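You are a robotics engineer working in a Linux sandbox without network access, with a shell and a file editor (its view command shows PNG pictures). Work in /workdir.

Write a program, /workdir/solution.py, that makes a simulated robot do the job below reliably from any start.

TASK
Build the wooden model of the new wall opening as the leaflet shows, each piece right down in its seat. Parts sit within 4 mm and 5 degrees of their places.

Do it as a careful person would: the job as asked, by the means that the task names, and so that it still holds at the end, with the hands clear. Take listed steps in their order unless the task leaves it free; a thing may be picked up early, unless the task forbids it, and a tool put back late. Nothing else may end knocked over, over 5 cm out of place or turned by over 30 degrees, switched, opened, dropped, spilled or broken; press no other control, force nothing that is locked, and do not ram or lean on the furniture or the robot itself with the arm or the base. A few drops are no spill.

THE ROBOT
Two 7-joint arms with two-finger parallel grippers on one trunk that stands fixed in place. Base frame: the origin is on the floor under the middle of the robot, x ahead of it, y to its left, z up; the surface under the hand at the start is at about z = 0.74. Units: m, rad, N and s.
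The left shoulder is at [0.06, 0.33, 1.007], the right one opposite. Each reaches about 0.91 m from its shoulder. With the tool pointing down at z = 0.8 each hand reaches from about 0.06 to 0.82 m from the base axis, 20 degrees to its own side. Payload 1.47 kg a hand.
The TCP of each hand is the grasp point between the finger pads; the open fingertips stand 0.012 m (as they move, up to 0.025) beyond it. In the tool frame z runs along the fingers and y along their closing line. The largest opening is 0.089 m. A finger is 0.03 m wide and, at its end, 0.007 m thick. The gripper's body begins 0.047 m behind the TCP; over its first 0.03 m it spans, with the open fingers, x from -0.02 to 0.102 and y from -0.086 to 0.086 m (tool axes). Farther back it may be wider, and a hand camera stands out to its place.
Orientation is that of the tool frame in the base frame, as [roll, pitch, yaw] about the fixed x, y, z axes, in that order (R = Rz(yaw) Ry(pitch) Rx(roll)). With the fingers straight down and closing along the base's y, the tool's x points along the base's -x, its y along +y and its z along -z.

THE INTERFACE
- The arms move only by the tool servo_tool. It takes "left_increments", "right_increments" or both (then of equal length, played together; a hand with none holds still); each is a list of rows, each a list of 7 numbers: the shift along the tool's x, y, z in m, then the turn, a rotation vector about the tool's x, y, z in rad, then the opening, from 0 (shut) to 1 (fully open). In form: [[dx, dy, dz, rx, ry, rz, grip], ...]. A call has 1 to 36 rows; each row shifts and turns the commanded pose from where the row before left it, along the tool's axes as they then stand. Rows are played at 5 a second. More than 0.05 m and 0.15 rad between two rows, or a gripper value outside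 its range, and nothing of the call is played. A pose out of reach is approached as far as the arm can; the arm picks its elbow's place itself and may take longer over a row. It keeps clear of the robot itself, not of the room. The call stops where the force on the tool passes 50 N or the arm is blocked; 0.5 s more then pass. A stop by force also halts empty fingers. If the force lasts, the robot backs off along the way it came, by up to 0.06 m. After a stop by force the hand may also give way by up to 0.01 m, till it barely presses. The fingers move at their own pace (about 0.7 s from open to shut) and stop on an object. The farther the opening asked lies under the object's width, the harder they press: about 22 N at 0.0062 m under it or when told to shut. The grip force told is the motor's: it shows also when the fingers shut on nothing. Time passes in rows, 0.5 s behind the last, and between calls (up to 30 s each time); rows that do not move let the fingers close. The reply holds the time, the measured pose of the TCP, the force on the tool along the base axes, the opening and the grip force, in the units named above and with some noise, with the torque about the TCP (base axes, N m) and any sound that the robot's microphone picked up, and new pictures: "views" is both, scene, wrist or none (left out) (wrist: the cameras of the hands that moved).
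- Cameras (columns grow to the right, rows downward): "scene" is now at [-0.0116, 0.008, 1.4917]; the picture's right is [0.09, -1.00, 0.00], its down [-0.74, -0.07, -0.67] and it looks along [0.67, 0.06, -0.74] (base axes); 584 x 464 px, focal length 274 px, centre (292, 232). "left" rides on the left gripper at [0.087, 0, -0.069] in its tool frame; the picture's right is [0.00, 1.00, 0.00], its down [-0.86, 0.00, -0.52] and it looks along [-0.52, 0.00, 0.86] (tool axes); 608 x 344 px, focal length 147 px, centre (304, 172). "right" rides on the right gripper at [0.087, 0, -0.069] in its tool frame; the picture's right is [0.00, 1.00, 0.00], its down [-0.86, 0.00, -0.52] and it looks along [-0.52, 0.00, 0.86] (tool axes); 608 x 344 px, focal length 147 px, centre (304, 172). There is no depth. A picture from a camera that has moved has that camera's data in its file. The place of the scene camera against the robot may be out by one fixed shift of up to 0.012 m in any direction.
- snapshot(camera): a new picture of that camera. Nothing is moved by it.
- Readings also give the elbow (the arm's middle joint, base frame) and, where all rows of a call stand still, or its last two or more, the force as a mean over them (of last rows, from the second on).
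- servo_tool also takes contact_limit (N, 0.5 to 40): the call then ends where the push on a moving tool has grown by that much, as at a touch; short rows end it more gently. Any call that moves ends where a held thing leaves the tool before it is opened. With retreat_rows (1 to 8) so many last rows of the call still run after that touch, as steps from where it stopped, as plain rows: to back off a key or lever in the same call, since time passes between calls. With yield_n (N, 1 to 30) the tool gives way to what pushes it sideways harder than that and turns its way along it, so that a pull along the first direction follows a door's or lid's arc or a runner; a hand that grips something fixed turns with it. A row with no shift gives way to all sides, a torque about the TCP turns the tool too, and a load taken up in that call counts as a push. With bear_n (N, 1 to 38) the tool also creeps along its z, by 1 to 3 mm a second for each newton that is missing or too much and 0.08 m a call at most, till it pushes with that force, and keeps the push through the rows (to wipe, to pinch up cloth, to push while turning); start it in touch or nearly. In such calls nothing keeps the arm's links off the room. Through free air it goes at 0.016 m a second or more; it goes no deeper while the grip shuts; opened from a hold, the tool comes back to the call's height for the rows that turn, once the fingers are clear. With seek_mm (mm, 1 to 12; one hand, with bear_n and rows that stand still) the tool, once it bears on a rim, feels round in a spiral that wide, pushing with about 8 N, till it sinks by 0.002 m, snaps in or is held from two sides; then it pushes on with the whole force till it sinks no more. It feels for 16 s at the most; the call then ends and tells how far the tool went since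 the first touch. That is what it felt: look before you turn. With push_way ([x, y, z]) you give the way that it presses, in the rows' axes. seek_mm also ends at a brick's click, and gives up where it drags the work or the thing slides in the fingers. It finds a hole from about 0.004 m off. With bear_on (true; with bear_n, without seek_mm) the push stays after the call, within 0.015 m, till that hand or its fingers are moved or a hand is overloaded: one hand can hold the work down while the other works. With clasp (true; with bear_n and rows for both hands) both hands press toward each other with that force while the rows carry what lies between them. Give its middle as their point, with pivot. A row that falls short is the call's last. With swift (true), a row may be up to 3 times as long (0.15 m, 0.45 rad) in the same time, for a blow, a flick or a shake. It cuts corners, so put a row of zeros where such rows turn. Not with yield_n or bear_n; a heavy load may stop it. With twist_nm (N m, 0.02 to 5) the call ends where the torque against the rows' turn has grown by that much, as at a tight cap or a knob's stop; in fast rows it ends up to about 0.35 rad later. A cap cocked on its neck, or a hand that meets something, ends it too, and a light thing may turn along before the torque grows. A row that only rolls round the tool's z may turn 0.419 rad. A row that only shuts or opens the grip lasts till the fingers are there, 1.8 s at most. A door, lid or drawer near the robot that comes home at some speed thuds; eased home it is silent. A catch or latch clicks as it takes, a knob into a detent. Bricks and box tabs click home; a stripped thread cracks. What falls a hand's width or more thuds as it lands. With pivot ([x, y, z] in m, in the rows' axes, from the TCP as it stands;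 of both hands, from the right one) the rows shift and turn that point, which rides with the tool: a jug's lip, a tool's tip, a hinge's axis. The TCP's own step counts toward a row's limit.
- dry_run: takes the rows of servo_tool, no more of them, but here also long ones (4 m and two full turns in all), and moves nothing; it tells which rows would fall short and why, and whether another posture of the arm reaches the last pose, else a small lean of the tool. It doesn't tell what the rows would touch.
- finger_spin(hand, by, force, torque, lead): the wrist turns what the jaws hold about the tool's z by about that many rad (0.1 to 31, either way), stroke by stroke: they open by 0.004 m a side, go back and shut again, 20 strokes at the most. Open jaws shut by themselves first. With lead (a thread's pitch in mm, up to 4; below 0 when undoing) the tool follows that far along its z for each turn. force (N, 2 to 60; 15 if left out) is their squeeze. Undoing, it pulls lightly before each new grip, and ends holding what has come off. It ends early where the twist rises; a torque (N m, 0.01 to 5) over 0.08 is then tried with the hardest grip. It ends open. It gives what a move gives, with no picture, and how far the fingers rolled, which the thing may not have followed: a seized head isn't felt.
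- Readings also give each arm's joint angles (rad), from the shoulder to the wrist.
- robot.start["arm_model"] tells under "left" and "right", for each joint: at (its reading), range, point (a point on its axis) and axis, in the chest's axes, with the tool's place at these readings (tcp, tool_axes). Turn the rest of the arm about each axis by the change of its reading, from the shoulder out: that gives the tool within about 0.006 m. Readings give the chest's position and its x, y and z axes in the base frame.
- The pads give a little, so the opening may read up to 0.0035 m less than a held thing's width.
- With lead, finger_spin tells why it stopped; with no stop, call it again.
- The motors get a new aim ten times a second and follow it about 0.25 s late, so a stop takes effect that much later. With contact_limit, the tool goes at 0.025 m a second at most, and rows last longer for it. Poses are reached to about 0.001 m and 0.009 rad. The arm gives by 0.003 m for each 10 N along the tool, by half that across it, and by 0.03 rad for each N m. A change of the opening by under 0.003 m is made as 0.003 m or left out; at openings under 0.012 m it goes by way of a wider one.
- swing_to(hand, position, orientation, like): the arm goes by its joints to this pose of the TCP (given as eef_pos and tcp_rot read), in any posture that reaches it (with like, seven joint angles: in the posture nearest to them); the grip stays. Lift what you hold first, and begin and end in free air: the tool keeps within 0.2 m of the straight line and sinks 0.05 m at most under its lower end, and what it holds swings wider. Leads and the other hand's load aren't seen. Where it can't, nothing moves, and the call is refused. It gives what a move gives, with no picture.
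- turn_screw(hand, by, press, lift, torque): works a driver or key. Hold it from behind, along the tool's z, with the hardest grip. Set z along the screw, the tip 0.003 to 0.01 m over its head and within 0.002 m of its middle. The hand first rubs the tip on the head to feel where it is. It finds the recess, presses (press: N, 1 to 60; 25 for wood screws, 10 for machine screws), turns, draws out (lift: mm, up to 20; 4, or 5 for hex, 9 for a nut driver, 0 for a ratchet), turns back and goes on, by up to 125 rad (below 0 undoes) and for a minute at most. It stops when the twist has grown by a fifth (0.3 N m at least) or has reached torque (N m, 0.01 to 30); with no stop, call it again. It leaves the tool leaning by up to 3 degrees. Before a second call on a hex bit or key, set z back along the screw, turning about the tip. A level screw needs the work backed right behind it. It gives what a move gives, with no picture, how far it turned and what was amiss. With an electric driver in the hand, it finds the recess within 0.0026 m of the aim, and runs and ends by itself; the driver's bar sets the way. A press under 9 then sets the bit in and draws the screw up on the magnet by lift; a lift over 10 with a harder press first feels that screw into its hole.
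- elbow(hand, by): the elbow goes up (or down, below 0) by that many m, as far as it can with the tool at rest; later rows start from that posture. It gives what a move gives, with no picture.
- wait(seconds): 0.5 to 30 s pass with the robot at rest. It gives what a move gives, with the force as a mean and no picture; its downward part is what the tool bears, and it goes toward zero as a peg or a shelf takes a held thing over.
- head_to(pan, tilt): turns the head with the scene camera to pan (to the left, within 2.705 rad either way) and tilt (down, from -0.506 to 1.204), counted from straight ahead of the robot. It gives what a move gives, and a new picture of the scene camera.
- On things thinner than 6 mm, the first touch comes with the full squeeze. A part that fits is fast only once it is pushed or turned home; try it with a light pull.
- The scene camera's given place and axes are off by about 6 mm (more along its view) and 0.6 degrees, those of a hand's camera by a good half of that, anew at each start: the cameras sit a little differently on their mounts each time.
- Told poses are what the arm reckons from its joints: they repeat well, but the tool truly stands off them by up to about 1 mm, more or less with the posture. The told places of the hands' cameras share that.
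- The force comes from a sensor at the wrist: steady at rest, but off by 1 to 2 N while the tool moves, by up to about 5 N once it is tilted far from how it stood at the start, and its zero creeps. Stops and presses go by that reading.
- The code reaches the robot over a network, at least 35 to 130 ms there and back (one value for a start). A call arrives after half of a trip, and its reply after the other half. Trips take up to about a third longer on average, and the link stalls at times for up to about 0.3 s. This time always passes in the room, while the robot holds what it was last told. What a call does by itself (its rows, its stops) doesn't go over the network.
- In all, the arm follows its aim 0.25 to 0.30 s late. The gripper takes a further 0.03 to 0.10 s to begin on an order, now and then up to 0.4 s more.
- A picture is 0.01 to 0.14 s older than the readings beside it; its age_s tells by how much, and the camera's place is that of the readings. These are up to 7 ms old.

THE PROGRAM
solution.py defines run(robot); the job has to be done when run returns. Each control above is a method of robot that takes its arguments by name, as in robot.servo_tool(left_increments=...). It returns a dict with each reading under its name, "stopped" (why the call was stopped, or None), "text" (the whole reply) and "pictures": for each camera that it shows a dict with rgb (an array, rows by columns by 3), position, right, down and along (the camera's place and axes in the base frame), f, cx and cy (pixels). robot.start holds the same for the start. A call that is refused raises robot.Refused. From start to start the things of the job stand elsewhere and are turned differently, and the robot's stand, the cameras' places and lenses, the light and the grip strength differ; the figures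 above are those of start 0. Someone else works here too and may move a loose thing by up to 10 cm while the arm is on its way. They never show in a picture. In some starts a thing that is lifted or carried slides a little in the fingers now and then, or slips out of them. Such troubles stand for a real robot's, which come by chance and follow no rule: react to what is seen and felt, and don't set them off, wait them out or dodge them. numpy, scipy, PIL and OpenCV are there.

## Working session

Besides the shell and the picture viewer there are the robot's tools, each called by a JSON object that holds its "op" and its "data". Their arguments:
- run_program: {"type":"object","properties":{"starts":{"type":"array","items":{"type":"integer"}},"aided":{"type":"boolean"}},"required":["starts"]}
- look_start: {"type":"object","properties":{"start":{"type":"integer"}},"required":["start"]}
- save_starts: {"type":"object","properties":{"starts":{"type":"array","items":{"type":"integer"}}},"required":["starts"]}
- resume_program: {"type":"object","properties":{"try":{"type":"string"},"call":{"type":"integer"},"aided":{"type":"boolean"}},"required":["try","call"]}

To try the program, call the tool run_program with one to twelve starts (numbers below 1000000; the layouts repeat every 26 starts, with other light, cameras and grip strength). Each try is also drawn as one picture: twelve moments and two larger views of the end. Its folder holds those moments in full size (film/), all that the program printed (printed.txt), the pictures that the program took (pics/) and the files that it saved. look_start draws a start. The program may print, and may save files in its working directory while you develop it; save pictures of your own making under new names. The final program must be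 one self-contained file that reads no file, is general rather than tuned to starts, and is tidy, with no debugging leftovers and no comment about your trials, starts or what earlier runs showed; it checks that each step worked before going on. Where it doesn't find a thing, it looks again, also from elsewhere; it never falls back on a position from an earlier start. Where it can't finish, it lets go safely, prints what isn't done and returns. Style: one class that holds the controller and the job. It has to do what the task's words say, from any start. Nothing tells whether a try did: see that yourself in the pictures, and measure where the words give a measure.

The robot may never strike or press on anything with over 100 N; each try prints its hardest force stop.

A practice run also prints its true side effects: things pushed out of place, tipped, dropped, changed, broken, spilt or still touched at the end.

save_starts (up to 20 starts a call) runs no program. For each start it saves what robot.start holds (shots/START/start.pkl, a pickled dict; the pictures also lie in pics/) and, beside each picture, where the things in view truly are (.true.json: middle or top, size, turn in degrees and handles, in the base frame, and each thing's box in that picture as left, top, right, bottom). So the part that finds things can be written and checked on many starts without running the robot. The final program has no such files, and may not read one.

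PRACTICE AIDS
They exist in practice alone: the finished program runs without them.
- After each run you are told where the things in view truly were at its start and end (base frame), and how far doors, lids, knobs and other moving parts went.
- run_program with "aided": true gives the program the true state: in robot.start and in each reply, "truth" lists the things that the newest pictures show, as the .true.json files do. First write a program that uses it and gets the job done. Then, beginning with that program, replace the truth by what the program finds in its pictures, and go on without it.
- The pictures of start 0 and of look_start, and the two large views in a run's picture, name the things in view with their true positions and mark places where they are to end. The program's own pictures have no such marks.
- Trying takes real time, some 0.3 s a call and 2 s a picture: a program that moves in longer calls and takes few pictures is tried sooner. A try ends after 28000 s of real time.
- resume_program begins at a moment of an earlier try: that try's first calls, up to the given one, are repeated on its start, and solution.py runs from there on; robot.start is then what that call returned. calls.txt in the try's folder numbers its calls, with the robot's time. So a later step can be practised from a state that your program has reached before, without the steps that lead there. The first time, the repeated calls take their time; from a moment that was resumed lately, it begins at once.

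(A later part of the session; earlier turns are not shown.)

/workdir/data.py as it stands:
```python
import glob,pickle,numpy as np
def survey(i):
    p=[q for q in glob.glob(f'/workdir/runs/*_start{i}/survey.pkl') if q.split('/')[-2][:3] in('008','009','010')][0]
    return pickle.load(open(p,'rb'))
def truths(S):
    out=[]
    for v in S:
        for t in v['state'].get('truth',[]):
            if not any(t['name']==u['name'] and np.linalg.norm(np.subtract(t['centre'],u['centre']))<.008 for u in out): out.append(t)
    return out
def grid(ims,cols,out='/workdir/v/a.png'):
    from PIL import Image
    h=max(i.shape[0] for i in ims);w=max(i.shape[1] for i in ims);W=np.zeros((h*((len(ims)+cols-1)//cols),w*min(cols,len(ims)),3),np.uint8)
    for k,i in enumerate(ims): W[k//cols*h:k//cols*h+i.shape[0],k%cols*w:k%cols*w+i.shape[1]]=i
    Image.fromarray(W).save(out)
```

{"op": "run_program", "data": {"starts": [7,10,9,14,2,11], "aided": true}}

```text
start 7: the program ran to its end; ended at 920 s after 474 calls; force stops 0; side effects: none; picture: runs/018_start7/film.png
truly, at the start (base frame, m): model floor and wall middle [0.773, -0.064, 0.859], turned 23.0 degrees; long model stud middle [0.752, -0.387, 0.849], turned -97.0 degrees; long model stud middle [0.759, -0.323, 0.849], turned -97.0 degrees; long model stud middle [0.696, -0.38, 0.849], turned -97.0 degrees; long model stud middle [0.704, -0.316, 0.849], turned -97.0 degrees; model jack stud middle [0.641, -0.373, 0.814], turned -97.0 degrees; model jack stud middle [0.648, -0.31, 0.814], turned -97.0 degrees; short model stud middle [0.585, -0.367, 0.771], turned -97.0 degrees; short model stud middle [0.593, -0.303, 0.771], turned -97.0 degrees; short model stud middle [0.537, -0.296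, 0.771], turned -97.0 degrees; model header middle [0.702, 0.23, 0.754], turned -71.0 degrees; model top plate middle [0.52, -0.071, 0.756], turned -84.0 degrees; model joist middle [0.395, -0.168, 0.751], turned -130.0 degrees; model joist middle [0.571, 0.152, 0.751], turned -96.0 degrees; model joist middle [0.561, 0.258, 0.751], turned 136.0 degrees; model joist middle [0.632, 0.381, 0.751], turned -50.0 degrees
truly, at the end (base frame, m): model floor and wall middle [0.464, -0.066, 0.859], turned 23.0 degrees; long model stud middle [0.618, -0.055, 0.849], turned 23.0 degrees; long model stud middle [0.351, -0.168, 0.849], turned 23.0 degrees; long model stud middle [0.565, -0.077, 0.849], turned 23.0 degrees; long model stud middle [0.403, -0.146, 0.849], turned 23.0 degrees; model jack stud middle [0.553, -0.082, 0.814], turned 23.0 degrees; model jack stud middle [0.415, -0.141, 0.814], turned 23.0 degrees; short model stud middle [0.528, -0.092, 0.927], turned 23.0 degrees; short model stud middle [0.484, -0.111, 0.927], turned 23.0 degrees; short model stud middle [0.439, -0.13, 0.927], turned 23.0 degrees; model header middle [0.484, -0.111, 0.898], turned 23.0 degrees; model top plate middle [0.485, -0.111, 0.961], turned 23.0 degrees; model joist middle [0.538, -0.03, 0.975], turned -157.0 degrees; model joist middle [0.339, -0.115, 0.975], turned -157.0 degrees; model joist middle [0.439, -0.072, 0.975], turned 23.0 degrees; model joist middle [0.389, -0.094, 0.975], turned -157.0 degrees
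Trouble: the joist slipped out of the left hand.
The model is built.
real 859 s, cpu 47, looks 132

start 10: the program ran to its end; ended at 2448 s after 1437 calls; force stops 0; side effects: none; picture: runs/018_start10/film.png
truly, at the start (base frame, m): model floor and wall middle [0.791, 0.029, 0.859], turned 85.0 degrees; long model stud middle [0.704, -0.293, 0.849], turned -87.0 degrees; long model stud middle [0.701, -0.229, 0.849], turned -87.0 degrees; long model stud middle [0.648, -0.295, 0.849], turned -87.0 degrees; long model stud middle [0.645, -0.232, 0.849], turned -87.0 degrees; model jack stud middle [0.592, -0.298, 0.814], turned -87.0 degrees; model jack stud middle [0.589, -0.234, 0.814], turned -87.0 degrees; short model stud middle [0.536, -0.3, 0.771], turned -87.0 degrees; short model stud middle [0.533, -0.236, 0.771], turned -87.0 degrees; short model stud middle [0.477, -0.239, 0.771], turned -87.0 degrees; model header middle [0.686, 0.363, 0.754], turned -96.0 degrees; model top plate middle [0.501, -0.142, 0.756], turned 179.0 degrees; model joist middle [0.529, 0.23, 0.751], turned -82.0 degrees; model joist middle [0.538, -0.04, 0.751], turned 165.0 degrees; model joist middle [0.396, 0.514, 0.751], turned -154.0 degrees; model joist middle [0.552, 0.357, 0.751], turned -16.0 degrees
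truly, at the end (base frame, m): model floor and wall middle [0.391, 0.0, 0.859], turned 83.0 degrees; long model stud middle [0.704, -0.293, 0.849], turned -87.0 degrees; long model stud middle [0.701, -0.229, 0.849], turned -87.0 degrees; long model stud middle [0.648, -0.295, 0.849], turned -87.0 degrees; long model stud middle [0.645, -0.232, 0.849], turned -87.0 degrees; model jack stud middle [0.592, -0.298, 0.814], turned -87.0 degrees; model jack stud middle [0.589, -0.234, 0.814], turned -87.0 degrees; short model stud middle [0.536, -0.3, 0.771], turned -87.0 degrees; short model stud middle [0.533, -0.236, 0.771], turned -87.0 degrees; short model stud middle [0.477, -0.239, 0.771], turned -87.0 degrees; model header middle [0.686, 0.363, 0.754], turned -96.0 degrees; model top plate middle [0.35, -0.439, 0.756], turned 90.0 degrees; model joist middle [0.529, 0.23, 0.751], turned -82.0 degrees; model joist middle [0.388, 0.36, 0.751], turned -89.0 degrees; model joist middle [0.396, 0.514, 0.751], turned -154.0 degrees; model joist middle [0.552, 0.357, 0.751], turned -16.0 degrees
Trouble: the jack doesn't get to its seat.
Trouble: the jack doesn't get to its seat.
Trouble: the jack doesn't get to its seat.
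Trouble: the jack doesn't get to its seat.
Trouble: the jack doesn't get to its seat.
Trouble: the jack doesn't get to its seat.
Trouble: the jack doesn't get to its seat.
Trouble: the jack doesn't get to its seat.
Trouble: the jack doesn't get to its seat.
Trouble: the jack doesn't get to its seat.
Trouble: the jack doesn't get to its seat.
Trouble: the jack doesn't get to its seat.
Trouble: the jack doesn't get to its seat.
Trouble: the jack doesn't get to its seat.
Trouble: the jack doesn't get to its seat.
Trouble: the jack doesn't get to its seat.
Not done: the jack at +75 mm from the model's middle.
Not done: the jack at -75 mm from the model's middle.
Not done: the long at +88 mm from the model's middle.
Not done: the long at -88 mm from the model's middle.
Not done: the header at +0 mm from the model's middle.
Not done: the short at +48 mm from the model's middle.
Not done: the short at +0 mm from the model's middle.
Not done: the short at -48 mm from the model's middle.
Not done: the long at +145 mm from the model's middle.
Not done: the long at -145 mm from the model's middle.
Not done: the plate at +0 mm from the model's middle.
Not done: the joist at -135 mm from the model's middle.
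Not done: the joist at -81 mm from the model's middle.
Not done: the joist at -27 mm from the model's middle.
Not done: the joist at +27 mm from the model's middle.
Not done: the joist at +81 mm from the model's middle.
Not done: the joist at +135 mm from the model's middle.
The model is not finished.
real 1931 s, cpu 283, looks 660

start 9: the program ran to its end; ended at 1269 s after 821 calls; force stops 0; side effects: none; picture: runs/018_start9/film.png
truly, at the start (base frame, m): model floor and wall middle [0.614, -0.065, 0.859], turned -85.0 degrees; long model stud middle [0.73, -0.41, 0.849], turned -97.0 degrees; long model stud middle [0.737, -0.346, 0.849], turned -97.0 degrees; long model stud middle [0.674, -0.403, 0.849], turned -97.0 degrees; long model stud middle [0.682, -0.34, 0.849], turned -97.0 degrees; model jack stud middle [0.618, -0.396, 0.814], turned -97.0 degrees; model jack stud middle [0.626, -0.333, 0.814], turned -97.0 degrees; short model stud middle [0.563, -0.389, 0.771], turned -97.0 degrees; short model stud middle [0.571, -0.326, 0.771], turned -97.0 degrees; short model stud middle [0.515, -0.319, 0.771], turned -97.0 degrees; model header middle [0.696, 0.265, 0.754], turned -94.0 degrees; model top plate middle [0.361, -0.005, 0.756], turned -99.0 degrees; model joist middle [0.67, 0.152, 0.751], turned 91.0 degrees; model joist middle [0.529, 0.245, 0.751], turned -97.0 degrees; model joist middle [0.585, 0.293, 0.751], turned -79.0 degrees; model joist middle [0.458, 0.2, 0.751], turned 84.0 degrees
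truly, at the end (base frame, m): model floor and wall middle [0.42, -0.071, 0.859], turned -84.0 degrees; long model stud middle [0.376, -0.164, 0.787], turned 97.0 degrees; long model stud middle [0.384, -0.22, 0.849], turned -84.0 degrees; long model stud middle [0.361, 0.013, 0.849], turned -85.0 degrees; long model stud middle [0.356, 0.069, 0.849], turned -84.0 degrees; model jack stud middle [0.377, -0.15, 0.814], turned -84.0 degrees; model jack stud middle [0.363, -0.001, 0.814], turned -85.0 degrees; short model stud middle [0.374, -0.122, 0.927], turned -85.0 degrees; short model stud middle [0.366, -0.026, 0.927], turned -85.0 degrees; model header middle [0.37, -0.074, 0.898], turned -85.0 degrees; model top plate middle [0.37, -0.076, 0.961], turned -85.0 degrees; model joist middle [0.426, -0.098, 0.975], turned 95.0 degrees; model joist middle [0.431, -0.151, 0.975], turned 96.0 degrees; model joist middle [0.421, -0.044, 0.975], turned -84.0 degrees; model joist middle [0.416, 0.01, 0.975], turned -84.0 degrees; model joist middle [0.411, 0.064, 0.975], turned 96.0 degrees
Trouble: the right hand was stopped while lining up.
Trouble: the long won't go into its seat.
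The model is built.
real 1239 s, cpu 50, looks 220

start 14: the program ran to its end; ended at 406 s after 241 calls; force stops 0; side effects: none; picture: runs/018_start14/film.png
truly, at the start (base frame, m): model floor and wall middle [0.709, -0.079, 0.859], turned -85.0 degrees; long model stud middle [0.644, -0.376, 0.849], turned -91.0 degrees; long model stud middle [0.645, -0.312, 0.849], turned -91.0 degrees; long model stud middle [0.588, -0.375, 0.849], turned -91.0 degrees; long model stud middle [0.589, -0.311, 0.849], turned -91.0 degrees; model jack stud middle [0.532, -0.374, 0.814], turned -91.0 degrees; model jack stud middle [0.533, -0.31, 0.814], turned -91.0 degrees; short model stud middle [0.476, -0.373, 0.771], turned -91.0 degrees; short model stud middle [0.477, -0.309, 0.771], turned -91.0 degrees; short model stud middle [0.421, -0.307, 0.771], turned -91.0 degrees; model header middle [0.665, 0.247, 0.754], turned -89.0 degrees; model top plate middle [0.422, -0.078, 0.756], turned 57.0 degrees; model joist middle [0.373, 0.143, 0.751], turned 42.0 degrees; model joist middle [0.546, 0.154, 0.751], turned -94.0 degrees; model joist middle [0.57, 0.281, 0.751], turned -105.0 degrees; model joist middle [0.563, 0.472, 0.751], turned 82.0 degrees
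truly, at the end (base frame, m): model floor and wall middle [0.675, -0.073, 0.859], turned -86.0 degrees; long model stud middle [0.644, -0.376, 0.849], turned -91.0 degrees; long model stud middle [0.509, -0.172, 0.749], turned 180.0 degrees; long model stud middle [0.588, -0.375, 0.849], turned -91.0 degrees; long model stud middle [0.589, -0.311, 0.849], turned -91.0 degrees; model jack stud middle [0.631, -0.151, 0.814], turned -86.0 degrees; model jack stud middle [0.62, -0.001, 0.814], turned -86.0 degrees; short model stud middle [0.476, -0.373, 0.771], turned -91.0 degrees; short model stud middle [0.477, -0.309, 0.771], turned -91.0 degrees; short model stud middle [0.421, -0.307, 0.771], turned -91.0 degrees; model header middle [0.665, 0.247, 0.754], turned -89.0 degrees; model top plate middle [0.422, -0.078, 0.756], turned 57.0 degrees; model joist middle [0.373, 0.143, 0.751], turned 42.0 degrees; model joist middle [0.546, 0.154, 0.751], turned -94.0 degrees; model joist middle [0.57, 0.281, 0.751], turned -105.0 degrees; model joist middle [0.469, 0.44, 0.751], turned 135.0 degrees
Trouble: the long won't go into its seat.
EXC ValueError('math domain error') self.note("take", piece.kind, hand, plan.cost, math.acos(-self.pick_pose(piece, 
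real 387 s, cpu 33, looks 68

start 2: the program ran to its end; ended at 1310 s after 752 calls; force stops 0; side effects: none; picture: runs/018_start2/film.png
truly, at the start (base frame, m): model floor and wall middle [0.658, -0.097, 0.859], turned -90.0 degrees; long model stud middle [0.74, -0.434, 0.849], turned -99.0 degrees; long model stud middle [0.75, -0.371, 0.849], turned -99.0 degrees; long model stud middle [0.685, -0.425, 0.849], turned -99.0 degrees; long model stud middle [0.695, -0.362, 0.849], turned -99.0 degrees; model jack stud middle [0.629, -0.416, 0.814], turned -99.0 degrees; model jack stud middle [0.639, -0.353, 0.814], turned -99.0 degrees; short model stud middle [0.574, -0.407, 0.771], turned -99.0 degrees; short model stud middle [0.584, -0.344, 0.771], turned -99.0 degrees; short model stud middle [0.529, -0.335, 0.771], turned -99.0 degrees; model header middle [0.649, 0.19, 0.754], turned -74.0 degrees; model top plate middle [0.405, -0.033, 0.756], turned -133.0 degrees; model joist middle [0.532, 0.171, 0.751], turned 18.0 degrees; model joist middle [0.414, 0.176, 0.751], turned -46.0 degrees; model joist middle [0.431, 0.28, 0.751], turned -102.0 degrees; model joist middle [0.434, 0.431, 0.751], turned -91.0 degrees
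truly, at the end (base frame, m): model floor and wall middle [0.602, -0.101, 0.859], turned -89.0 degrees; long model stud middle [0.553, -0.247, 0.849], turned -89.0 degrees; long model stud middle [0.55, 0.043, 0.849], turned -89.0 degrees; long model stud middle [0.553, -0.19, 0.849], turned -90.0 degrees; long model stud middle [0.551, -0.014, 0.849], turned -89.0 degrees; model jack stud middle [0.552, -0.177, 0.814], turned -89.0 degrees; model jack stud middle [0.551, -0.027, 0.814], turned -89.0 degrees; short model stud middle [0.552, -0.15, 0.927], turned -90.0 degrees; short model stud middle [0.552, -0.102, 0.927], turned -90.0 degrees; short model stud middle [0.552, -0.055, 0.927], turned 90.0 degrees; model header middle [0.552, -0.102, 0.898], turned -90.0 degrees; model top plate middle [0.551, -0.102, 0.961], turned -90.0 degrees; model joist middle [0.607, -0.182, 0.975], turned -89.0 degrees; model joist middle [0.605, -0.02, 0.975], turned -89.0 degrees; model joist middle [0.606, -0.128, 0.975], turned 91.0 degrees; model joist middle [0.604, 0.034, 0.975], turned -90.0 degrees
Trouble: the right hand was stopped while lining up.
Trouble: the right hand was stopped while lining up.
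Trouble: the right hand was stopped while lining up.
Trouble: the right hand was stopped while lining up.
Trouble: the fingers met something.
Trouble: the fingers met something.
Trouble: the fingers met something.
Trouble: the right hand was stopped while lining up.
Trouble: the fingers met something.
Trouble: the joist won't go into its seat.
The model is built.
real 1269 s, cpu 55, looks 203

start 11: the program ran to its end; ended at 1083 s after 589 calls; force stops 0; side effects: none; picture: runs/018_start11/film.png
truly, at the start (base frame, m): model floor and wall middle [0.739, -0.084, 0.859], turned -92.0 degrees; long model stud middle [0.772, -0.381, 0.849], turned -76.0 degrees; long model stud middle [0.756, -0.319, 0.849], turned -76.0 degrees; long model stud middle [0.718, -0.395, 0.849], turned -76.0 degrees; long model stud middle [0.702, -0.333, 0.849], turned -76.0 degrees; model jack stud middle [0.664, -0.409, 0.814], turned -76.0 degrees; model jack stud middle [0.648, -0.347, 0.814], turned -76.0 degrees; short model stud middle [0.609, -0.422, 0.771], turned -76.0 degrees; short model stud middle [0.594, -0.36, 0.771], turned -76.0 degrees; short model stud middle [0.539, -0.374, 0.771], turned -76.0 degrees; model header middle [0.664, 0.202, 0.754], turned -85.0 degrees; model top plate middle [0.444, -0.208, 0.756], turned 79.0 degrees; model joist middle [0.463, 0.039, 0.751], turned -79.0 degrees; model joist middle [0.523, 0.126, 0.751], turned 114.0 degrees; model joist middle [0.607, -0.108, 0.751], turned 19.0 degrees; model joist middle [0.555, 0.292, 0.751], turned -94.0 degrees
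truly, at the end (base frame, m): model floor and wall middle [0.739, -0.084, 0.859], turned -92.0 degrees; long model stud middle [0.693, 0.064, 0.787], turned -92.0 degrees; long model stud middle [0.692, 0.007, 0.849], turned -92.0 degrees; long model stud middle [0.684, -0.226, 0.849], turned -92.0 degrees; long model stud middle [0.686, -0.169, 0.849], turned -92.0 degrees; model jack stud middle [0.686, -0.156, 0.814], turned -93.0 degrees; model jack stud middle [0.693, -0.006, 0.814], turned -92.0 degrees; short model stud middle [0.69, -0.034, 0.927], turned -92.0 degrees; short model stud middle [0.687, -0.13, 0.927], turned -92.0 degrees; short model stud middle [0.689, -0.082, 0.927], turned -92.0 degrees; model header middle [0.689, -0.082, 0.898], turned -92.0 degrees; model top plate middle [0.738, -0.083, 0.804], turned 91.0 degrees; model joist middle [0.761, 0.039, 0.88], turned 85.0 degrees; model joist middle [0.743, -0.057, 0.95], turned 88.0 degrees; model joist middle [0.746, -0.003, 0.97], turned 88.0 degrees; model joist middle [0.74, -0.111, 0.95], turned -92.0 degrees
Trouble: the plate slipped out of the right hand.
Trouble: the plate is not in the left hand as it should be.
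Trouble: the fingers missed the plate.
Trouble: the joist is not down in its seat.
Trouble: the joist slipped out of the left hand.
EXC ValueError('math domain error') self.note("take", piece.kind, hand, plan.cost, math.acos(-self.pick_pose(piece, 
real 1017 s, cpu 67, looks 158
```

```bash
cd /workdir; cat runs/018_start14/log.txt | grep -v "steer\|route" | cut -c1-220 | head -150
```

```text
  20   51.2 search base 0.48 [ 0.706 -0.081]
  20   51.2 search rack 0.92 [ 0.532 -0.341]
  20   51.2 search leaflet 0.86 [0.721 0.345]
  20   51.2 search plate 0.85 [ 0.421 -0.077]
  20   51.2 search header 0.93 [0.664 0.248]
  20   51.2 search joist 0.90 [0.569 0.282]
  20   51.2 search joist 0.92 [0.354 0.307]
  20   51.2 search joist 0.89 [0.546 0.155]
  20   51.2 search joist 0.92 [0.562 0.473]
  20   51.2 search joist 0.86 [0.373 0.143]
  20   51.2 search joist 0.80 [0.621 0.417]
  20   51.2 survey 0.91 {'left': array([ 0.002, -0.001,  0.003,  0.006, -0.005,  0.003]), 'right': array([-0.001, -0.004,  0.   ,  0.003, -0.002, -0.003])}
  20   51.2 calibration [ 0.512 -0.706] [0.199 0.293]
  20   51.2 stand here 16.65 0
  20   51.2 stand [ 0.665 -0.07 ] 0 4.13 15.08
  20   51.2 stand [ 0.63 -0.07] 1 6.82 17.33
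  20   51.2 stand [ 0.595 -0.07 ] 1 7.17 15.90
  20   51.2 stand [ 0.56 -0.07] 1 7.52 15.78
  20   51.2 stand [ 0.525 -0.07 ] 2 10.88 19.30
  20   51.2 stand [ 0.49 -0.07] 2 11.23 18.07
  20   51.2 pull right 3.82 [0.035 0.069 0.233] 0.45 [-0.044  0.009  0.   ]
  22   82.1 confirm base 0.96 0.96 [0.051 0.966] 0
  25   87.9   drag [-5.8 -2.3  0.7] [-0.1, 0.77, 0.03] 38.50 [-2.4 -0.6  0.4]
  26   88.7   drag [-5.  -2.  -0.3] [-0.12, 0.78, 0.03] 38.50 [-2.4 -0.6  0.5]
  27   89.5   drag [-4.2 -1.9 -1.3] [-0.09, 0.79, 0.01] 38.50 [-2.4 -0.6  0.5]
  28   90.9   drag [ 6.2 -1.4 -2.5] [0.0, 0.71, -0.05] 38.00 [-19.7   1.4   3.2]
  29   92.3   drag [ 6.  -1.1 -2.1] [-0.09, 0.69, -0.06] 37.50 [-41.    5.9   3.6]
  31   95.6 EXTRA {'right hand out of reach, approached as far as the arm can': "row 1 (row 1: the arm can't take that pose from this posture; short by 0.0 m and 0.052 rad)"}
  33   98.0    truth base 1  [ 7.2 -1.2 -0.1] tilt 0 dyaw -0.8
  33   98.0 confirm base 0.35 0.97 [7.039 0.539] -8
  33   98.0 stand here 11.94 0
  33   98.0 take joist left 0.10 0.20 0.00 [0.   0.   0.03]
  34  103.6 SHORT [[0.3, -0.54, 1.14]] [ 0.303 -0.532  1.165] time_s: 103.6 left_eef_pos: [0.3004, 0.5396, 1.1404] left_tcp_rot: [-3.138, -0.203, 0.295] left_wrist_force: [0.2, 0.1, -0.1] left_torque: [-0.02, 0.02, 0.0] 
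  38  111.1 confirm joist 0.81 0.85 [ 0.452 -1.347] -3
  40  115.2 shut 10.00 [ 0.1 -0.2  0.2]
  41  117.2 put down [0.47 0.44 0.74]
  43  120.4    truth joist 19 held [-0.1 -0.9 -0.9] tilt 0 dyaw -0.2
  45  122.0    truth joist 19 held [-0.5 -0.2 -0.2] tilt 0 dyaw -0.2
  47  123.7    truth joist 19 held [-0.  -0.5 -0.7] tilt 0 dyaw -0.2
  47  123.7 slide 0.60 0.99 [0. 2.] -45
  47  123.7 grip 0.93 [-0.5  0.6 -1.7] [53. -0.  2.]
  49  127.3 down -0.90 [-0.1  0.2  4.4] False
  52  130.6 confirm joist 0.90 0.90 [-0.469  0.434] 5
  52  130.6 take joist left 0.22 0.10 0.00 [0.    0.    0.029]
  56  141.1 confirm joist 0.91 0.91 [ 0.69  -0.682] 1
  58  145.1 shut 10.00 [ 0.2 -0.2  0.3]
  59  147.1 put down [0.27 0.04 0.74]
  65  153.9 slide 0.71 0.89 [1. 5.] -122
  65  153.9 grip 0.67 [ 0.7  1.1 -5.5] [128.   0.  -2.]
  67  157.6 STOP stopped in row 6 (left hand): touch
  67  157.6 down 1.40 [0.1 0.  0.2] True
  70  160.8 confirm joist 0.87 0.93 [1.63  0.979] -2
  70  160.8 take jack right 0.87 0.50 0.00 [0.    0.    0.128]
  73  168.1 confirm rack 0.91 0.91 [-0.122 -0.037] -5
  73  168.1 refine jack 0.51 58.00 [ 0.3 -0.1  0. ] [ 5. -1. -6.]
  75  172.2 shut 10.00 [-0.4  0.1  0.5]
  78  179.8    truth jack 9 held [ 1.6 -0.6  0.1] tilt 0 dyaw -0.4
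  80  181.5    truth jack 9 held [ 0.7  0.5 -0.2] tilt 0 dyaw -0.4
  82  183.3    truth jack 9 held [ 0.8  0.  -0.2] tilt 0 dyaw -0.4
  82  183.3 slide 0.77 0.82 [1. 0.] 16
  82  183.3 grip 0.82 [-0.6  2.4  0.1] [14.  1. -0.]
  82  183.3 confirm base 0.96 0.96 [-0.671 -0.34 ] 0
  84  186.8 STOP stopped in row 8 (right hand): touch
  84  186.8 down 33.90 [-0.3 -0.1  1.2] True
  87  189.8    truth jack 9 held [ 0.  -1.2  0.1] tilt 1 dyaw -0.5
  89  191.6    truth jack 9 held [-0.6 -0.3 -0.4] tilt 1 dyaw -0.5
  91  193.2    truth jack 9 held [-0.5 -0.5 -0.2] tilt 1 dyaw -0.5
  91  193.2 slide 0.47 0.84 [0. 0.] -15
  91  193.2 grip 0.88 [ 0.5 -1.9 -0. ] [-15.  -2.   0.]
  91  193.2 confirm base 0.96 0.96 [ 0.066 -0.46 ] 1
  97  203.4 STOP stopped in row 20 (right hand): touch
  97  203.4 down 0.10 [-0.3 -0.2  1.1] True
 100  206.6 confirm base 0.95 0.95 [0.069 0.46 ] -1
 100  206.6 refine jack 0.73 51.00 [-0.2 -0.   0. ] [ 3.  8. 24.]
 100  206.6 sits jack [ 0.33  -0.187  0.033] [ 2.566  7.809 24.379]
 100  206.6 take jack right 0.89 0.50 0.00 [0.    0.    0.128]
 104  212.3 confirm rack 0.93 0.93 [0.22  0.134] 6
 104  212.3 refine jack 0.49 57.00 [-0.1  0.   0. ] [ 3. -1.  2.]
 106  216.3 shut 10.00 [-0.4 -0.1  0.4]
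 109  221.2    truth jack 5 held [ 0.2  0.2 -0.5] tilt 0 dyaw -0.5
 111  222.8    truth jack 5 held [ 1.   0.4 -0.6] tilt 0 dyaw -0.5
 113  224.6    truth jack 5 held [ 0.2 -0.6 -0.5] tilt 0 dyaw -0.5
 113  224.6 slide 0.81 0.93 [-1.  0.] -2
 113  224.6 grip 0.94 [-0.3 -0.5 -0.6] [ 1. -2. -1.]
 113  224.6 confirm base 0.94 0.93 [-0.028 -0.029] -1
 116  229.3 STOP stopped in row 10 (right hand): touch
 116  229.3 down 30.60 [-0.6 -0.6  0.3] True
 119  232.5    truth jack 5 held [ 1.2 -0.1  0.7] tilt 0 dyaw -0.1
 121  234.2    truth jack 5 held [ 0.8 -0.4  0.9] tilt 0 dyaw -0.1
 123  235.9    truth jack 5 held [ 1.3 -0.7  0.3] tilt 0 dyaw -0.1
 123  235.9 slide 0.94 0.94 [0. 0.] -3
 123  235.9 grip 0.87 [-0.2  0.   0.1] [1. 0. 0.]
 123  235.9 confirm base 0.92 0.91 [-0.109 -0.069] 1
 125  242.0 down -0.50 [-1.3 -0.8  3.5] False
 128  245.3 confirm base 0.95 0.95 [-0.137  0.091] 0
 128  245.3 refine jack 0.81 51.00 [ 0.1  0.1 -0. ] [ 2. -1. -8.]
 128  245.3 sits jack [ 0.044 -0.09  -0.005] [ 2.271 -1.264 -8.215]
 128  245.3 take long right 0.01 0.20 0.00 [0.    0.    0.198]
 132  250.8 confirm rack 0.83 0.83 [-0.081  0.032] -1
 132  250.8 refine long 0.85 59.00 [ 0.1 -0.   0. ] [ 2.  1. -1.]
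 134  254.7 shut 10.00 [-0.2 -0.3  0.8]
 137  259.5    truth long 7 held [1.1 0.2 0.4] tilt 0 dyaw -0.2
 139  261.3    truth long 7 held [ 0.8  0.2 -0.3] tilt 0 dyaw -0.2
 141  262.9    truth long 7 held [0.9 0.2 0.5] tilt 0 dyaw -0.2
 141  262.9 slide 0.87 0.92 [ 1. -1.] 0
 141  262.9 grip 0.94 [-0.6  1.2  1.2] [ 2. -0.  0.]
 141  262.9 confirm base 0.94 0.94 [ 0.494 -0.064] 0
 147  269.9 STOP stopped in row 8 (right hand): touch
 147  269.9 down 34.90 [-0.4 -0.4  1.2] True
 150  275.8    truth long 7 held [-0.6 -0.3 -1. ] tilt 0 dyaw -0.2
 152  277.5    truth long 7 held [-1.2 -0.4 -1.3] tilt 0 dyaw -0.2
 154  279.2    truth long 7 held [-0.2 -1.3 -0.8] tilt 0 dyaw -0.2
 154  279.2 slide 0.64 1.03 [0. 1.] 23
 154  279.2 grip 0.85 [-0.5  4.3 -1.1] [23.  1.  1.]
 154  279.2 confirm base 0.97 0.97 [-0.029  0.29 ] 1
 160  286.1 STOP stopped in row 9 (right hand): touch
 160  286.1 down 33.60 [-0.1 -0.2  0.8] True
 163  292.5    truth long 7 held [-3.1 -1.1 -0.1] tilt 2 dyaw -0.5
 165  294.2    truth long 7 held [-2.3 -1.8  0.2] tilt 2 dyaw -0.5
 167  296.0    truth long 7 held [-2.  -1.5  0.4] tilt 2 dyaw -0.5
 167  296.0 slide 0.78 1.00 [-1.  0.] -23
 167  296.0 grip 0.90 [ 0.1 -5.1 -0.1] [-22.  -0.   0.]
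 167  296.0 confirm base 0.95 0.95 [-0.193 -0.196] 1
 172  302.3 STOP stopped in row 9 (right hand): touch
 172  302.3 down 33.60 [-0.2 -0.2  0.7] True
 175  308.4    truth long 7 held [-0.2 -0.9  0.1] tilt 1 dyaw -0.5
 177  310.2    truth long 7 held [ 0.6 -0.9  0.3] tilt 1 dyaw -0.5
 179  311.8    truth long 7 held [-0.1 -1.3  0. ] tilt 1 dyaw -0.5
 179  311.8 slide 0.90 1.03 [ 2. -1.] 22
 179  311.8 grip 0.85 [0.1 5.3 1.2] [20.  0.  0.]
 179  311.8 confirm base 0.95 0.95 [ 0.144 -0.112] 0
 182  316.3 STOP stopped in row 8 (right hand): touch
 182  316.3 down 34.70 [-0.2 -0.2  1. ] True
 185  323.7    truth long 7 held [-3.4 -1.5 -1. ] tilt 2 dyaw -0.1
 187  325.5    truth long 7 held [-3.5 -0.7 -0.5] tilt 2 dyaw -0.1
 189  327.3    truth long 7 held [-3.3 -1.5 -0.9] tilt 2 dyaw -0.1
 189  327.3 slide 0.72 1.01 [1. 0.] 28
 189  327.3 grip 0.73 [-0.3  5.7  0.1] [26.  3. -0.]
 189  327.3 confirm base 0.95 0.95 [-0.255 -0.143] 0
 192  331.6 STOP stopped in row 8 (right hand): touch
 192  331.6 down 34.80 [-0.2 -0.2  1. ] True
 195  338.0    truth long 7 held [-6.4 -1.3 -1.2] tilt 3 dyaw -0.5
 197  339.8    truth long 7 held [-6.2 -1.4 -0.8] tilt 3 dyaw -0.5
 199  341.5    truth long 7 held [-6.8 -1.5 -0.3] tilt 3 dyaw -0.5
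 199  341.5 slide 0.82 0.99 [1. 0.] 21
 199  341.5 grip 0.68 [-0.3  4.2  0.1] [19.  1.  0.]
 199  341.5 confirm base 0.94 0.94 [0.221 0.036] 0
 201  345.2 STOP stopped in row 8 (right hand): touch
 201  345.2 down 34.80 [-0.2 -0.2  0.8] True
 204  352.0    truth long 7 held [-9.1 -2.3 -0.9] tilt 5 dyaw -0.4
```

```bash
cd /workdir && cat runs/018_start7/log.txt | grep -v "steer\|route\|drag\|search\|stand\|confirm\|refine\|sits\|STOP stopped in row.*touch" | cut -c1-150 | awk '{ $1=$1; print }' | head -230
```

```text
20 53.0 survey 0.92 {'left': array([ 0.003, -0. , -0.003, 0.005, 0.007, -0.003]), 'right': array([ 0.003, -0.005, 0.003, -0. , 0.003, 0.0
20 53.0 calibration [0.582 0.937] [0.703 0.432]
20 53.0 take plate right 1.13 0.20 0.00 [-0.047 0. 0.03 ]
26 94.9 shut 32.10 [-0.1 -0.6 0.3]
27 97.0 put down [ 0.43 -0.44 0.74]
30 107.9 truth plate 14 held [ 0.7 -1.4 0.2] tilt 0 dyaw -0.1
32 109.7 truth plate 14 held [ 0.3 -1.2 -0.6] tilt 0 dyaw -0.1
34 111.5 truth plate 14 held [-0.5 -1.6 -0.2] tilt 0 dyaw -0.1
34 111.5 slide 0.42 0.87 [ 2. -1.] -3
34 111.5 grip 0.74 [-1.7 1.3 0.8] [-2. 2. 2.]
36 115.4 down 1.00 [ 0.7 -0.1 -0.9] True
39 118.8 take joist left 0.29 0.10 0.00 [0. 0. 0.029]
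46 135.4 shut 9.90 [-0.1 -0.3 0.1]
47 137.4 put down [0.27 0.12 0.74]
49 140.6 truth joist 19 held [0.6 1.1 0.3] tilt 0 dyaw 0.6
51 142.5 truth joist 19 held [ 0.1 0.8 -0.5] tilt 0 dyaw 0.6
53 144.3 truth joist 19 held [-0. 0.5 0.2] tilt 0 dyaw 0.6
53 144.3 slide 0.81 0.96 [0. 0.] -14
53 144.3 grip 0.80 [ 0.2 0.3 -0.1] [16. -1. 6.]
55 148.1 down 0.80 [-0.3 0.3 1. ] True
58 151.5 pull right 0.54 [-0.035 0.069 0.22 ] 0.00 [-0.318 -0.004 0. ]
84 196.2 truth base 1 [ 8. 4.6 -0.2] tilt 0 dyaw 0.3
84 196.2 take jack right 0.87 0.50 0.00 [0. 0. 0.128]
90 207.9 shut 9.90 [0.6 0.1 0.2]
93 218.2 truth jack 9 held [-1. 1.1 -0.2] tilt 0 dyaw 0.0
95 220.0 truth jack 9 held [-0.3 1.1 0.1] tilt 0 dyaw 0.0
97 221.8 truth jack 9 held [-0.4 1.6 0. ] tilt 0 dyaw 0.0
97 221.8 slide 0.60 1.00 [1. 0.] -4
97 221.8 grip 0.87 [-1.4 1. 0.6] [-1. 6. 0.]
99 228.0 down 0.30 [ 0.1 -0.9 0.8] True
102 231.4 take jack right 0.88 0.50 0.00 [0. 0. 0.128]
108 244.4 shut 9.90 [0.8 0.1 0.5]
111 254.7 truth jack 5 held [-1.2 2.5 -2.5] tilt 1 dyaw 0.0
113 256.5 truth jack 5 held [-1.3 2.8 -1.9] tilt 1 dyaw 0.0
115 258.3 truth jack 5 held [-1.4 2. -2.6] tilt 1 dyaw 0.0
115 258.3 slide 0.14 0.94 [-2. 4.] 36
115 258.3 grip 0.81 [-0.9 4.1 -4.5] [32. 4. -0.]
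118 265.0 down -2.40 [-0.4 -0.2 0.9] False
121 268.4 take long right 0.20 0.20 0.00 [0. 0. 0.198]
125 280.5 shut 9.90 [ 0.7 -0.5 0.4]
128 291.1 truth long 10 held [-1. 1.6 0.4] tilt 0 dyaw 0.0
130 292.9 truth long 10 held [-0.7 1.5 0.3] tilt 0 dyaw 0.0
132 294.6 truth long 10 held [-0.5 1.8 0.5] tilt 0 dyaw 0.0
132 294.6 slide 0.83 1.03 [0. 1.] 28
132 294.6 grip 0.86 [-1. 5.5 -0.8] [27. 1. 0.]
134 298.4 down 32.60 [ 0.5 -0.6 0.8] True
137 304.1 truth long 10 held [ 1.5 -0.2 1.1] tilt 2 dyaw -0.0
139 305.9 truth long 10 held [ 1.6 -0.8 1.3] tilt 2 dyaw -0.0
141 307.6 truth long 10 held [ 1.1 -0.5 0.9] tilt 2 dyaw -0.0
141 307.6 slide 0.67 1.01 [-2. 1.] -7
141 307.6 grip 0.93 [ 0.1 -3.6 -1.2] [-10. -1. 0.]
143 313.7 down -0.80 [ 0. -0.9 3.3] False
146 317.2 take long right 0.20 0.20 0.00 [0. 0. 0.198]
153 330.7 shut 9.90 [ 0.5 -0.6 0.7]
156 341.5 truth long 6 held [-0.9 1.8 0.7] tilt 0 dyaw 0.2
158 343.3 truth long 6 held [-0.7 1.7 0.3] tilt 0 dyaw 0.2
160 345.1 truth long 6 held [-0.5 1.3 0.6] tilt 0 dyaw 0.2
160 345.1 slide 0.54 0.89 [1. 0.] 1
160 345.1 grip 0.88 [-1. 2. 0.5] [ 4. 1. -0.]
166 354.7 down -0.10 [-0.5 -1. 4.5] False
169 358.6 take header left 0.24 0.20 0.00 [0. 0. 0.03]
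176 378.1 shut 27.90 [ 0.1 0.4 -0.2]
179 387.6 truth header 15 held [ 0.7 -0.1 -0.6] tilt 0 dyaw 0.2
181 390.1 truth header 15 held [ 0.1 -0.1 -0.3] tilt 0 dyaw 0.1
183 392.1 truth header 15 held [ 0. 0.5 -0.3] tilt 0 dyaw 0.1
183 392.1 slide 0.97 0.96 [0. 0.] -4
183 392.1 grip 0.94 [0.1 0.8 0.1] [-1. 2. 1.]
189 403.5 down -0.20 [ 0.7 -1.1 2.2] False
192 406.9 take short right 0.95 0.10 0.00 [0. 0. 0.053]
197 420.9 shut 9.90 [ 0.2 -0.6 0.1]
200 428.7 truth short 8 held [-0.6 2.1 0.4] tilt 0 dyaw 0.1
202 430.5 truth short 8 held [-0.6 1.2 0.1] tilt 0 dyaw 0.0
204 432.3 truth short 8 held [-1.4 1.5 0.4] tilt 0 dyaw 0.0
204 432.3 slide 0.58 0.91 [1. 0.] 32
204 432.3 grip 0.77 [-0.9 2.6 0.2] [33. 6. 2.]
210 440.9 down -1.20 [ 0.3 -0.6 3.1] False
213 444.3 take short right 0.81 0.10 0.00 [0. 0. 0.053]
220 457.4 shut 9.90 [ 0.8 -0.7 0.5]
223 464.3 truth short 4 held [-0.6 1.5 0.8] tilt 1 dyaw -0.0
225 466.1 truth short 4 held [-0.5 1.8 -0.1] tilt 1 dyaw -0.0
227 467.9 truth short 4 held [-1. 1.2 0.4] tilt 1 dyaw -0.0
227 467.9 slide 0.67 0.94 [ 2. -1.] 18
227 467.9 grip 0.80 [-0.7 2.7 1.5] [18. 3. 1.]
229 473.5 down 0.10 [ 0.3 -0.6 0.9] True
232 477.0 take short right 0.95 0.10 0.00 [0. 0. 0.053]
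236 487.4 shut 9.90 [ 0.6 -0.7 0.4]
239 494.2 truth short 3 held [-1.1 1.1 0.7] tilt 1 dyaw 0.0
241 496.0 truth short 3 held [-1.1 2. 0.1] tilt 1 dyaw 0.0
243 497.8 truth short 3 held [-0.9 1.9 0.3] tilt 1 dyaw 0.0
243 497.8 slide 0.57 0.90 [1. 0.] 32
243 497.8 grip 0.78 [-0.8 3.2 0.4] [34. 3. 1.]
245 502.9 down -1.00 [ 0.3 -0.2 3.7] False
248 506.3 take long right 0.20 0.30 0.00 [0. 0. 0.198]
252 516.1 shut 9.90 [ 0.5 -0.4 0.2]
255 527.2 truth long 11 held [-0.7 1.7 0.1] tilt 0 dyaw 0.3
257 529.0 truth long 11 held [-0.5 1.4 0.6] tilt 0 dyaw 0.2
259 530.8 truth long 11 held [-1.4 1.6 1.1] tilt 0 dyaw 0.2
259 530.8 slide 0.79 1.02 [0. 1.] 31
259 530.8 grip 0.77 [-1.4 6. -0.7] [30. 4. 1.]
264 537.3 down 32.30 [ 0.3 -0.5 0.9] True
267 540.5 truth long 11 held [ 0.7 -0.5 1.2] tilt 2 dyaw 0.1
269 542.3 truth long 11 held [ 2. -0.9 1. ] tilt 2 dyaw 0.1
271 544.0 truth long 11 held [ 1.4 -0.7 1.4] tilt 2 dyaw 0.1
271 544.0 slide 0.68 0.99 [ 1. -1.] -27
271 544.0 grip 0.96 [ 0.5 -4.3 1.5] [-27. -4. 0.]
276 552.8 down 0.00 [-0.1 -0.7 4.1] False
279 556.2 take long right 0.20 0.30 0.00 [0. 0. 0.198]
283 567.6 shut 9.90 [ 0.6 -0.7 0.7]
286 575.3 truth long 7 held [-1.2 0.9 0.4] tilt 1 dyaw 0.2
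288 577.1 truth long 7 held [-0.6 1.4 0.3] tilt 1 dyaw 0.0
290 578.9 truth long 7 held [-0.5 1.4 -0.1] tilt 1 dyaw 0.2
290 578.9 slide 0.61 0.96 [0. 1.] -2
290 578.9 grip 0.88 [-0.8 0.6 -0.5] [ 0. 0. -0.]
296 588.5 down -0.90 [-0.3 -0.5 4.6] False
299 592.3 take plate right 0.32 0.20 0.00 [0. 0. 0.03]
303 600.8 shut 32.10 [ 0. -0.9 0.8]
306 607.7 truth plate 14 held [ 0.7 0.3 -0.4] tilt 1 dyaw 0.0
308 609.5 truth plate 14 held [1.1 0.2 0. ] tilt 1 dyaw 0.0
310 611.2 truth plate 14 held [ 1. 0.8 -0.1] tilt 1 dyaw 0.0
310 611.2 slide 0.67 0.84 [-1. 0.] 0
310 611.2 grip 0.86 [-0.6 -0.1 0.3] [ 3. 1. -2.]
312 616.4 down 0.50 [ 0.2 -0.1 1.1] True
315 619.9 take joist left 0.02 0.20 0.00 [0. 0. 0.03]
323 639.0 shut 9.90 [ 0.5 -0.6 -0.1]
326 645.8 truth joist 20 held [-0. 1. -0.2] tilt 1 dyaw -0.4
328 647.6 truth joist 20 held [-0.3 0.9 -0.1] tilt 1 dyaw -0.4
330 649.4 truth joist 20 held [-0.1 0.8 0.1] tilt 1 dyaw -0.4
330 649.4 slide 0.67 0.96 [1. 2.] -61
330 649.4 grip 0.85 [ 0. 0. -2.2] [66. -0. -3.]
336 658.0 down 1.30 [-0.3 0.3 0.9] True
339 661.5 take joist left 0.05 0.20 0.00 [0. 0. 0.03]
345 675.2 shut 9.90 [ 0.6 -0.8 -0.1]
348 684.2 truth joist 21 held [ 0.2 0.6 -0.2] tilt 0 dyaw -0.4
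350 686.0 truth joist 21 held [ 0.2 0.5 -0.5] tilt 0 dyaw -0.4
352 687.9 truth joist 21 held [0.8 0.1 0.2] tilt 1 dyaw 0.0
352 687.9 slide 0.62 1.04 [1. 4.] -79
352 687.9 grip 0.92 [-0.3 -0.2 -3.6] [81. -0. 3.]
354 693.2 down 0.70 [0.1 0.2 4.4] False
357 697.0 take joist left 0.11 0.20 0.00 [0. 0. 0.03]
359 703.4 truth long 11 [-3.7 0.1 -0.5] tilt 0 dyaw 0.5
359 703.4 truth long 7 [3.3 0.4 0.5] tilt 0 dyaw 0.5
359 703.4 truth joist 20 [ 3.2 0.3 -0.3] tilt 0 dyaw 0.5
362 708.6 shut 9.90 [ 0.7 -0.9 -0.3]
365 716.8 truth joist 16 held [0.9 0.3 0.1] tilt 0 dyaw 0.6
367 718.6 truth joist 16 held [ 0.4 -0.1 -0.1] tilt 0 dyaw 0.6
369 720.4 truth joist 16 held [ 0.8 0.1 -0.6] tilt 0 dyaw 0.6
369 720.4 slide 0.57 1.02 [2. 3.] -61
369 720.4 grip 0.93 [-0.1 -1.2 -2.7] [67. -0. -7.]
372 729.0 truth joist 16 held [-1.6 -0.5 2.3] tilt 0 dyaw 0.4
378 737.0 truth joist 16 held [-1.5 -0.5 2.3] tilt 0 dyaw 0.4
381 746.1 truth joist 16 held [-0.1 2.2 2.4] tilt 4 dyaw 0.2
383 747.9 truth joist 16 held [0.3 2.4 2. ] tilt 4 dyaw 0.2
385 749.6 truth joist 16 held [-0.4 2.2 2.4] tilt 4 dyaw 0.2
385 749.6 slide 1.12 1.12 [0. 0.] -5
385 749.6 grip 0.92 [ 0.4 0.1 -0.1] [6. 0. 0.]
387 754.8 down 1.20 [ 0.6 -0.7 -0.4] True
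390 758.3 take joist left 0.12 0.20 0.00 [0. 0. 0.03]
394 766.8 shut 9.90 [0. 0.3 0. ]
401 776.3 slide 0.67 0.95 [1. 3.] -61
401 776.3 grip 0.88 [-0.1 -0.3 -2.6] [69. 0. -6.]
403 781.6 down 0.80 [0.4 0.2 0.6] True
406 785.1 take joist left 0.17 0.10 0.00 [0. 0. 0.029]
410 793.5 shut 9.90 [ 0. -0.1 -0.3]
413 800.0 truth joist 19 held [0.7 0.7 1.1] tilt 1 dyaw 0.0
415 802.5 truth joist 19 held [0.2 0.5 1.3] tilt 1 dyaw -0.0
417 804.5 truth joist 19 held [0.6 0.5 1.1] tilt 1 dyaw -0.0
417 804.5 slide 0.45 0.94 [1. 8.] -169
417 804.5 grip 0.84 [-0.2 1.3 -7.2] [161. -0. 4.]
420 811.8 down 1.30 [ 0.9 -1.8 4. ] False
423 815.7 take joist left 0.21 0.20 0.00 [0. 0. 0.03]
427 827.2 shut 9.90 [ 0.2 -0.8 0.3]
429 834.1 TROUBLE the joist slipped out of the left hand
437 845.0 rod 0.60302335 [0.54 0.144 0.764] [ 0.978 -0.21 0. ]
437 845.0 rod 0.4627906 [0.54 0.145 0.767] [ 0.885 -0.147 0.442]
437 845.0 rod 0.43102098 [0.555 0.139 0.768] [-0.863 0.199 0.465]
437 845.0 locate joist 93.88 0.87 [0.545 0.142 0.757] [ 0.793 -0.002 0.609]
437 845.0 take joist left 1.84 0.00 0.00 [ 0.01 -0.045 0.019]
447 867.1 rod 0.6490176 [0.544 0.141 0.752] [ 0.976 -0.217 0. ]
447 867.1 rod 0.54074675 [0.545 0.143 0.767] [-0.885 0.147 -0.442]
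447 867.1 rod 0.49528456 [0.54 0.143 0.767] [ 0.873 -0.218 -0.436]
447 867.1 locate joist 140.97 0.90 [0.545 0.143 0.75 ] [-0. -0. 1.]
447 867.1 take joist left 0.04 0.20 0.00 [0. 0. 0.03]
451 877.5 shut 9.90 [ 0.7 -0.5 0. ]
458 888.0 slide 0.54 0.98 [1. 2.] -62
458 888.0 grip 0.88 [-0.1 -0.2 -2. ] [-69. -0. -6.]
460 893.5 down 1.10 [0. 0.1 0.8] True
474 919.5 seat errors 2/0 2/0 2/0 2/0 2/0 ? ? ? 2/0 2/0 3/0 2/0 2/0 3/0 2/0 2/0 2/0
```

```bash
cd /workdir && cat zoom.py; cat t13.py; cat off.py; cat show.py; cat show3.py
```

```text
from show import *
def look(a):
    r,n=a.split(':');d=glob.glob('/workdir/runs/'+r)[0];f=min(glob.glob(d+'/look*.pkl'),key=lambda f:abs(int(f[-8:-4])-int(n)));return load(f)
def zoom(b,v,P,half=22,s=10,things=(),tag=''):
    u=b.project(v,np.array([P]))[0][0].round().astype(int);x0,y0=u-half
    im=np.pad((np.clip(v.image,0,1)**(1/2.2)*255).astype(np.uint8),((200,200),(200,200),(0,0)))[y0+200:y0+200+2*half,x0+200:x0+200+2*half]
    im=cv2.resize(im,None,fx=s,fy=s,interpolation=cv2.INTER_CUBIC)
    for t in things:
        Q=apply(b.frame(t),t.shape.points);Q=Q[b.visible(v,Q)]
        for q in b.project(v,Q)[0]: cv2.circle(im,tuple(int(x) for x in np.round((q-(x0,y0)+.5)*s-.5)),2,(0,0,255),-1)
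    cv2.putText(im,tag,(3,20),0,.6,(255,0,0),2);return im
from zoom import *
ims=[]
for a in sys.argv[1:]:
    r,n=a.split(':');L=[int(l.split()[0]) for l in open(f'runs/{r}/log.txt') if ' grip ' in l];n=min(L,key=lambda k:abs(k-int(n)))
    b,v=look(f'{r}:{n}');b.note=lambda *w:None
    h=b.held(v.hand)
    im=draw(b,v,3,[h])[250:950,792:1032].copy();cv2.putText(im,f'{r[9:]}:{n}',(3,20),0,.7,(255,255,0),2);ims.append(im)
grid(ims,6)
import glob,numpy as np,cv2,pickle,math,sys,time
from types import SimpleNamespace as NS
from data import *
src=''.join(open(f).read() for f in sorted(glob.glob('/workdir/src/*.py')))
exec(compile(src,'SRC','exec'),globals())
open('/workdir/v/src.py','w').write(src)
np.set_printoptions(precision=2,suppress=True,linewidth=170)
KIND={'model floor and wall':'base','long model stud':'long','model jack stud':'jack','short model stud':'short','model header':'header','model top plate':'plate','model joist':'joist'}
def builder(i):
    return Builder(NS(start=pickle.load(open(f'/workdir/shots/{i%26}/start.pkl','rb'))))
def views(b,S):
    V=[]
    for v in S:
        if v['cam']!='scene': b.state.update(v['state']);V.append(b.view_of(v['cam'],v['pic']))
    return V
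def seed(b,T):
    st=[t for t in T if 'stud' in t['name']]
    for t in T:
        if t['name'] in KIND and t not in st: b.add(KIND[t['name']],flat_pose(*t['centre'][:2],0,math.radians(t['yaw'])))
    j=[t for t in st if 'jack' in t['name']];c=np.mean([t['centre'] for t in j],0)
    r=b.add('rack',flat_pose(c[0],c[1],0,math.radians(j[0]['yaw'])))
    for k,x,y in RACK_SLOTS: b.add(k,pose((x*MM,y*MM,RACK_DEPTH)),r)
def draw(b,v,s=2,things=None):
    im=cv2.resize((np.clip(v.image,0,1)**(1/2.2)*255).astype(np.uint8),None,fx=s,fy=s,interpolation=cv2.INTER_CUBIC)
    for t in things or b.things:
        P=apply(b.frame(t),t.shape.points);P=P[b.visible(v,P)]
        for u in b.project(v,P)[0]: cv2.circle(im,tuple(int(x) for x in np.round((u+.5)*s-.5)),1 if s>2 else 0,(0,255,255),-1)
    return im
from off import *
def load(f):
    me,hand,pic=pickle.load(open(f,'rb'));b=Builder.__new__(Builder);vars(b).update(me);b.note=lambda *w:print(*w);vars(b).setdefault('tint',{})
    for t in b.things: t.shape=SHAPES[t.kind]
    return b,b.view_of(hand,pic)
if __name__=='__main__':
    d=glob.glob('/workdir/runs/'+sys.argv[1]+'*')[0];ims=[]
    for n in sys.argv[2:]:
        b,v=load(f'{d}/look{int(n):04d}.pkl');im=draw(b,v,2)[:620,308:908].copy();cv2.putText(im,n,(3,20),0,.7,(255,255,0),2);ims.append(im)
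    grid(ims,3)
from show import *
ims=[]
for a in sys.argv[1:]:
    r,n=a.split(':');d=glob.glob('/workdir/runs/'+r)[0];f=min(glob.glob(d+'/look*.pkl'),key=lambda f:abs(int(f[-8:-4])-int(n)))
    b,v=load(f);im=draw(b,v,3)[:750,462:1362].copy();cv2.putText(im,r[4:]+' '+f[-8:-4],(3,20),0,.7,(255,255,0),2);ims.append(im)
grid(ims,2)
```

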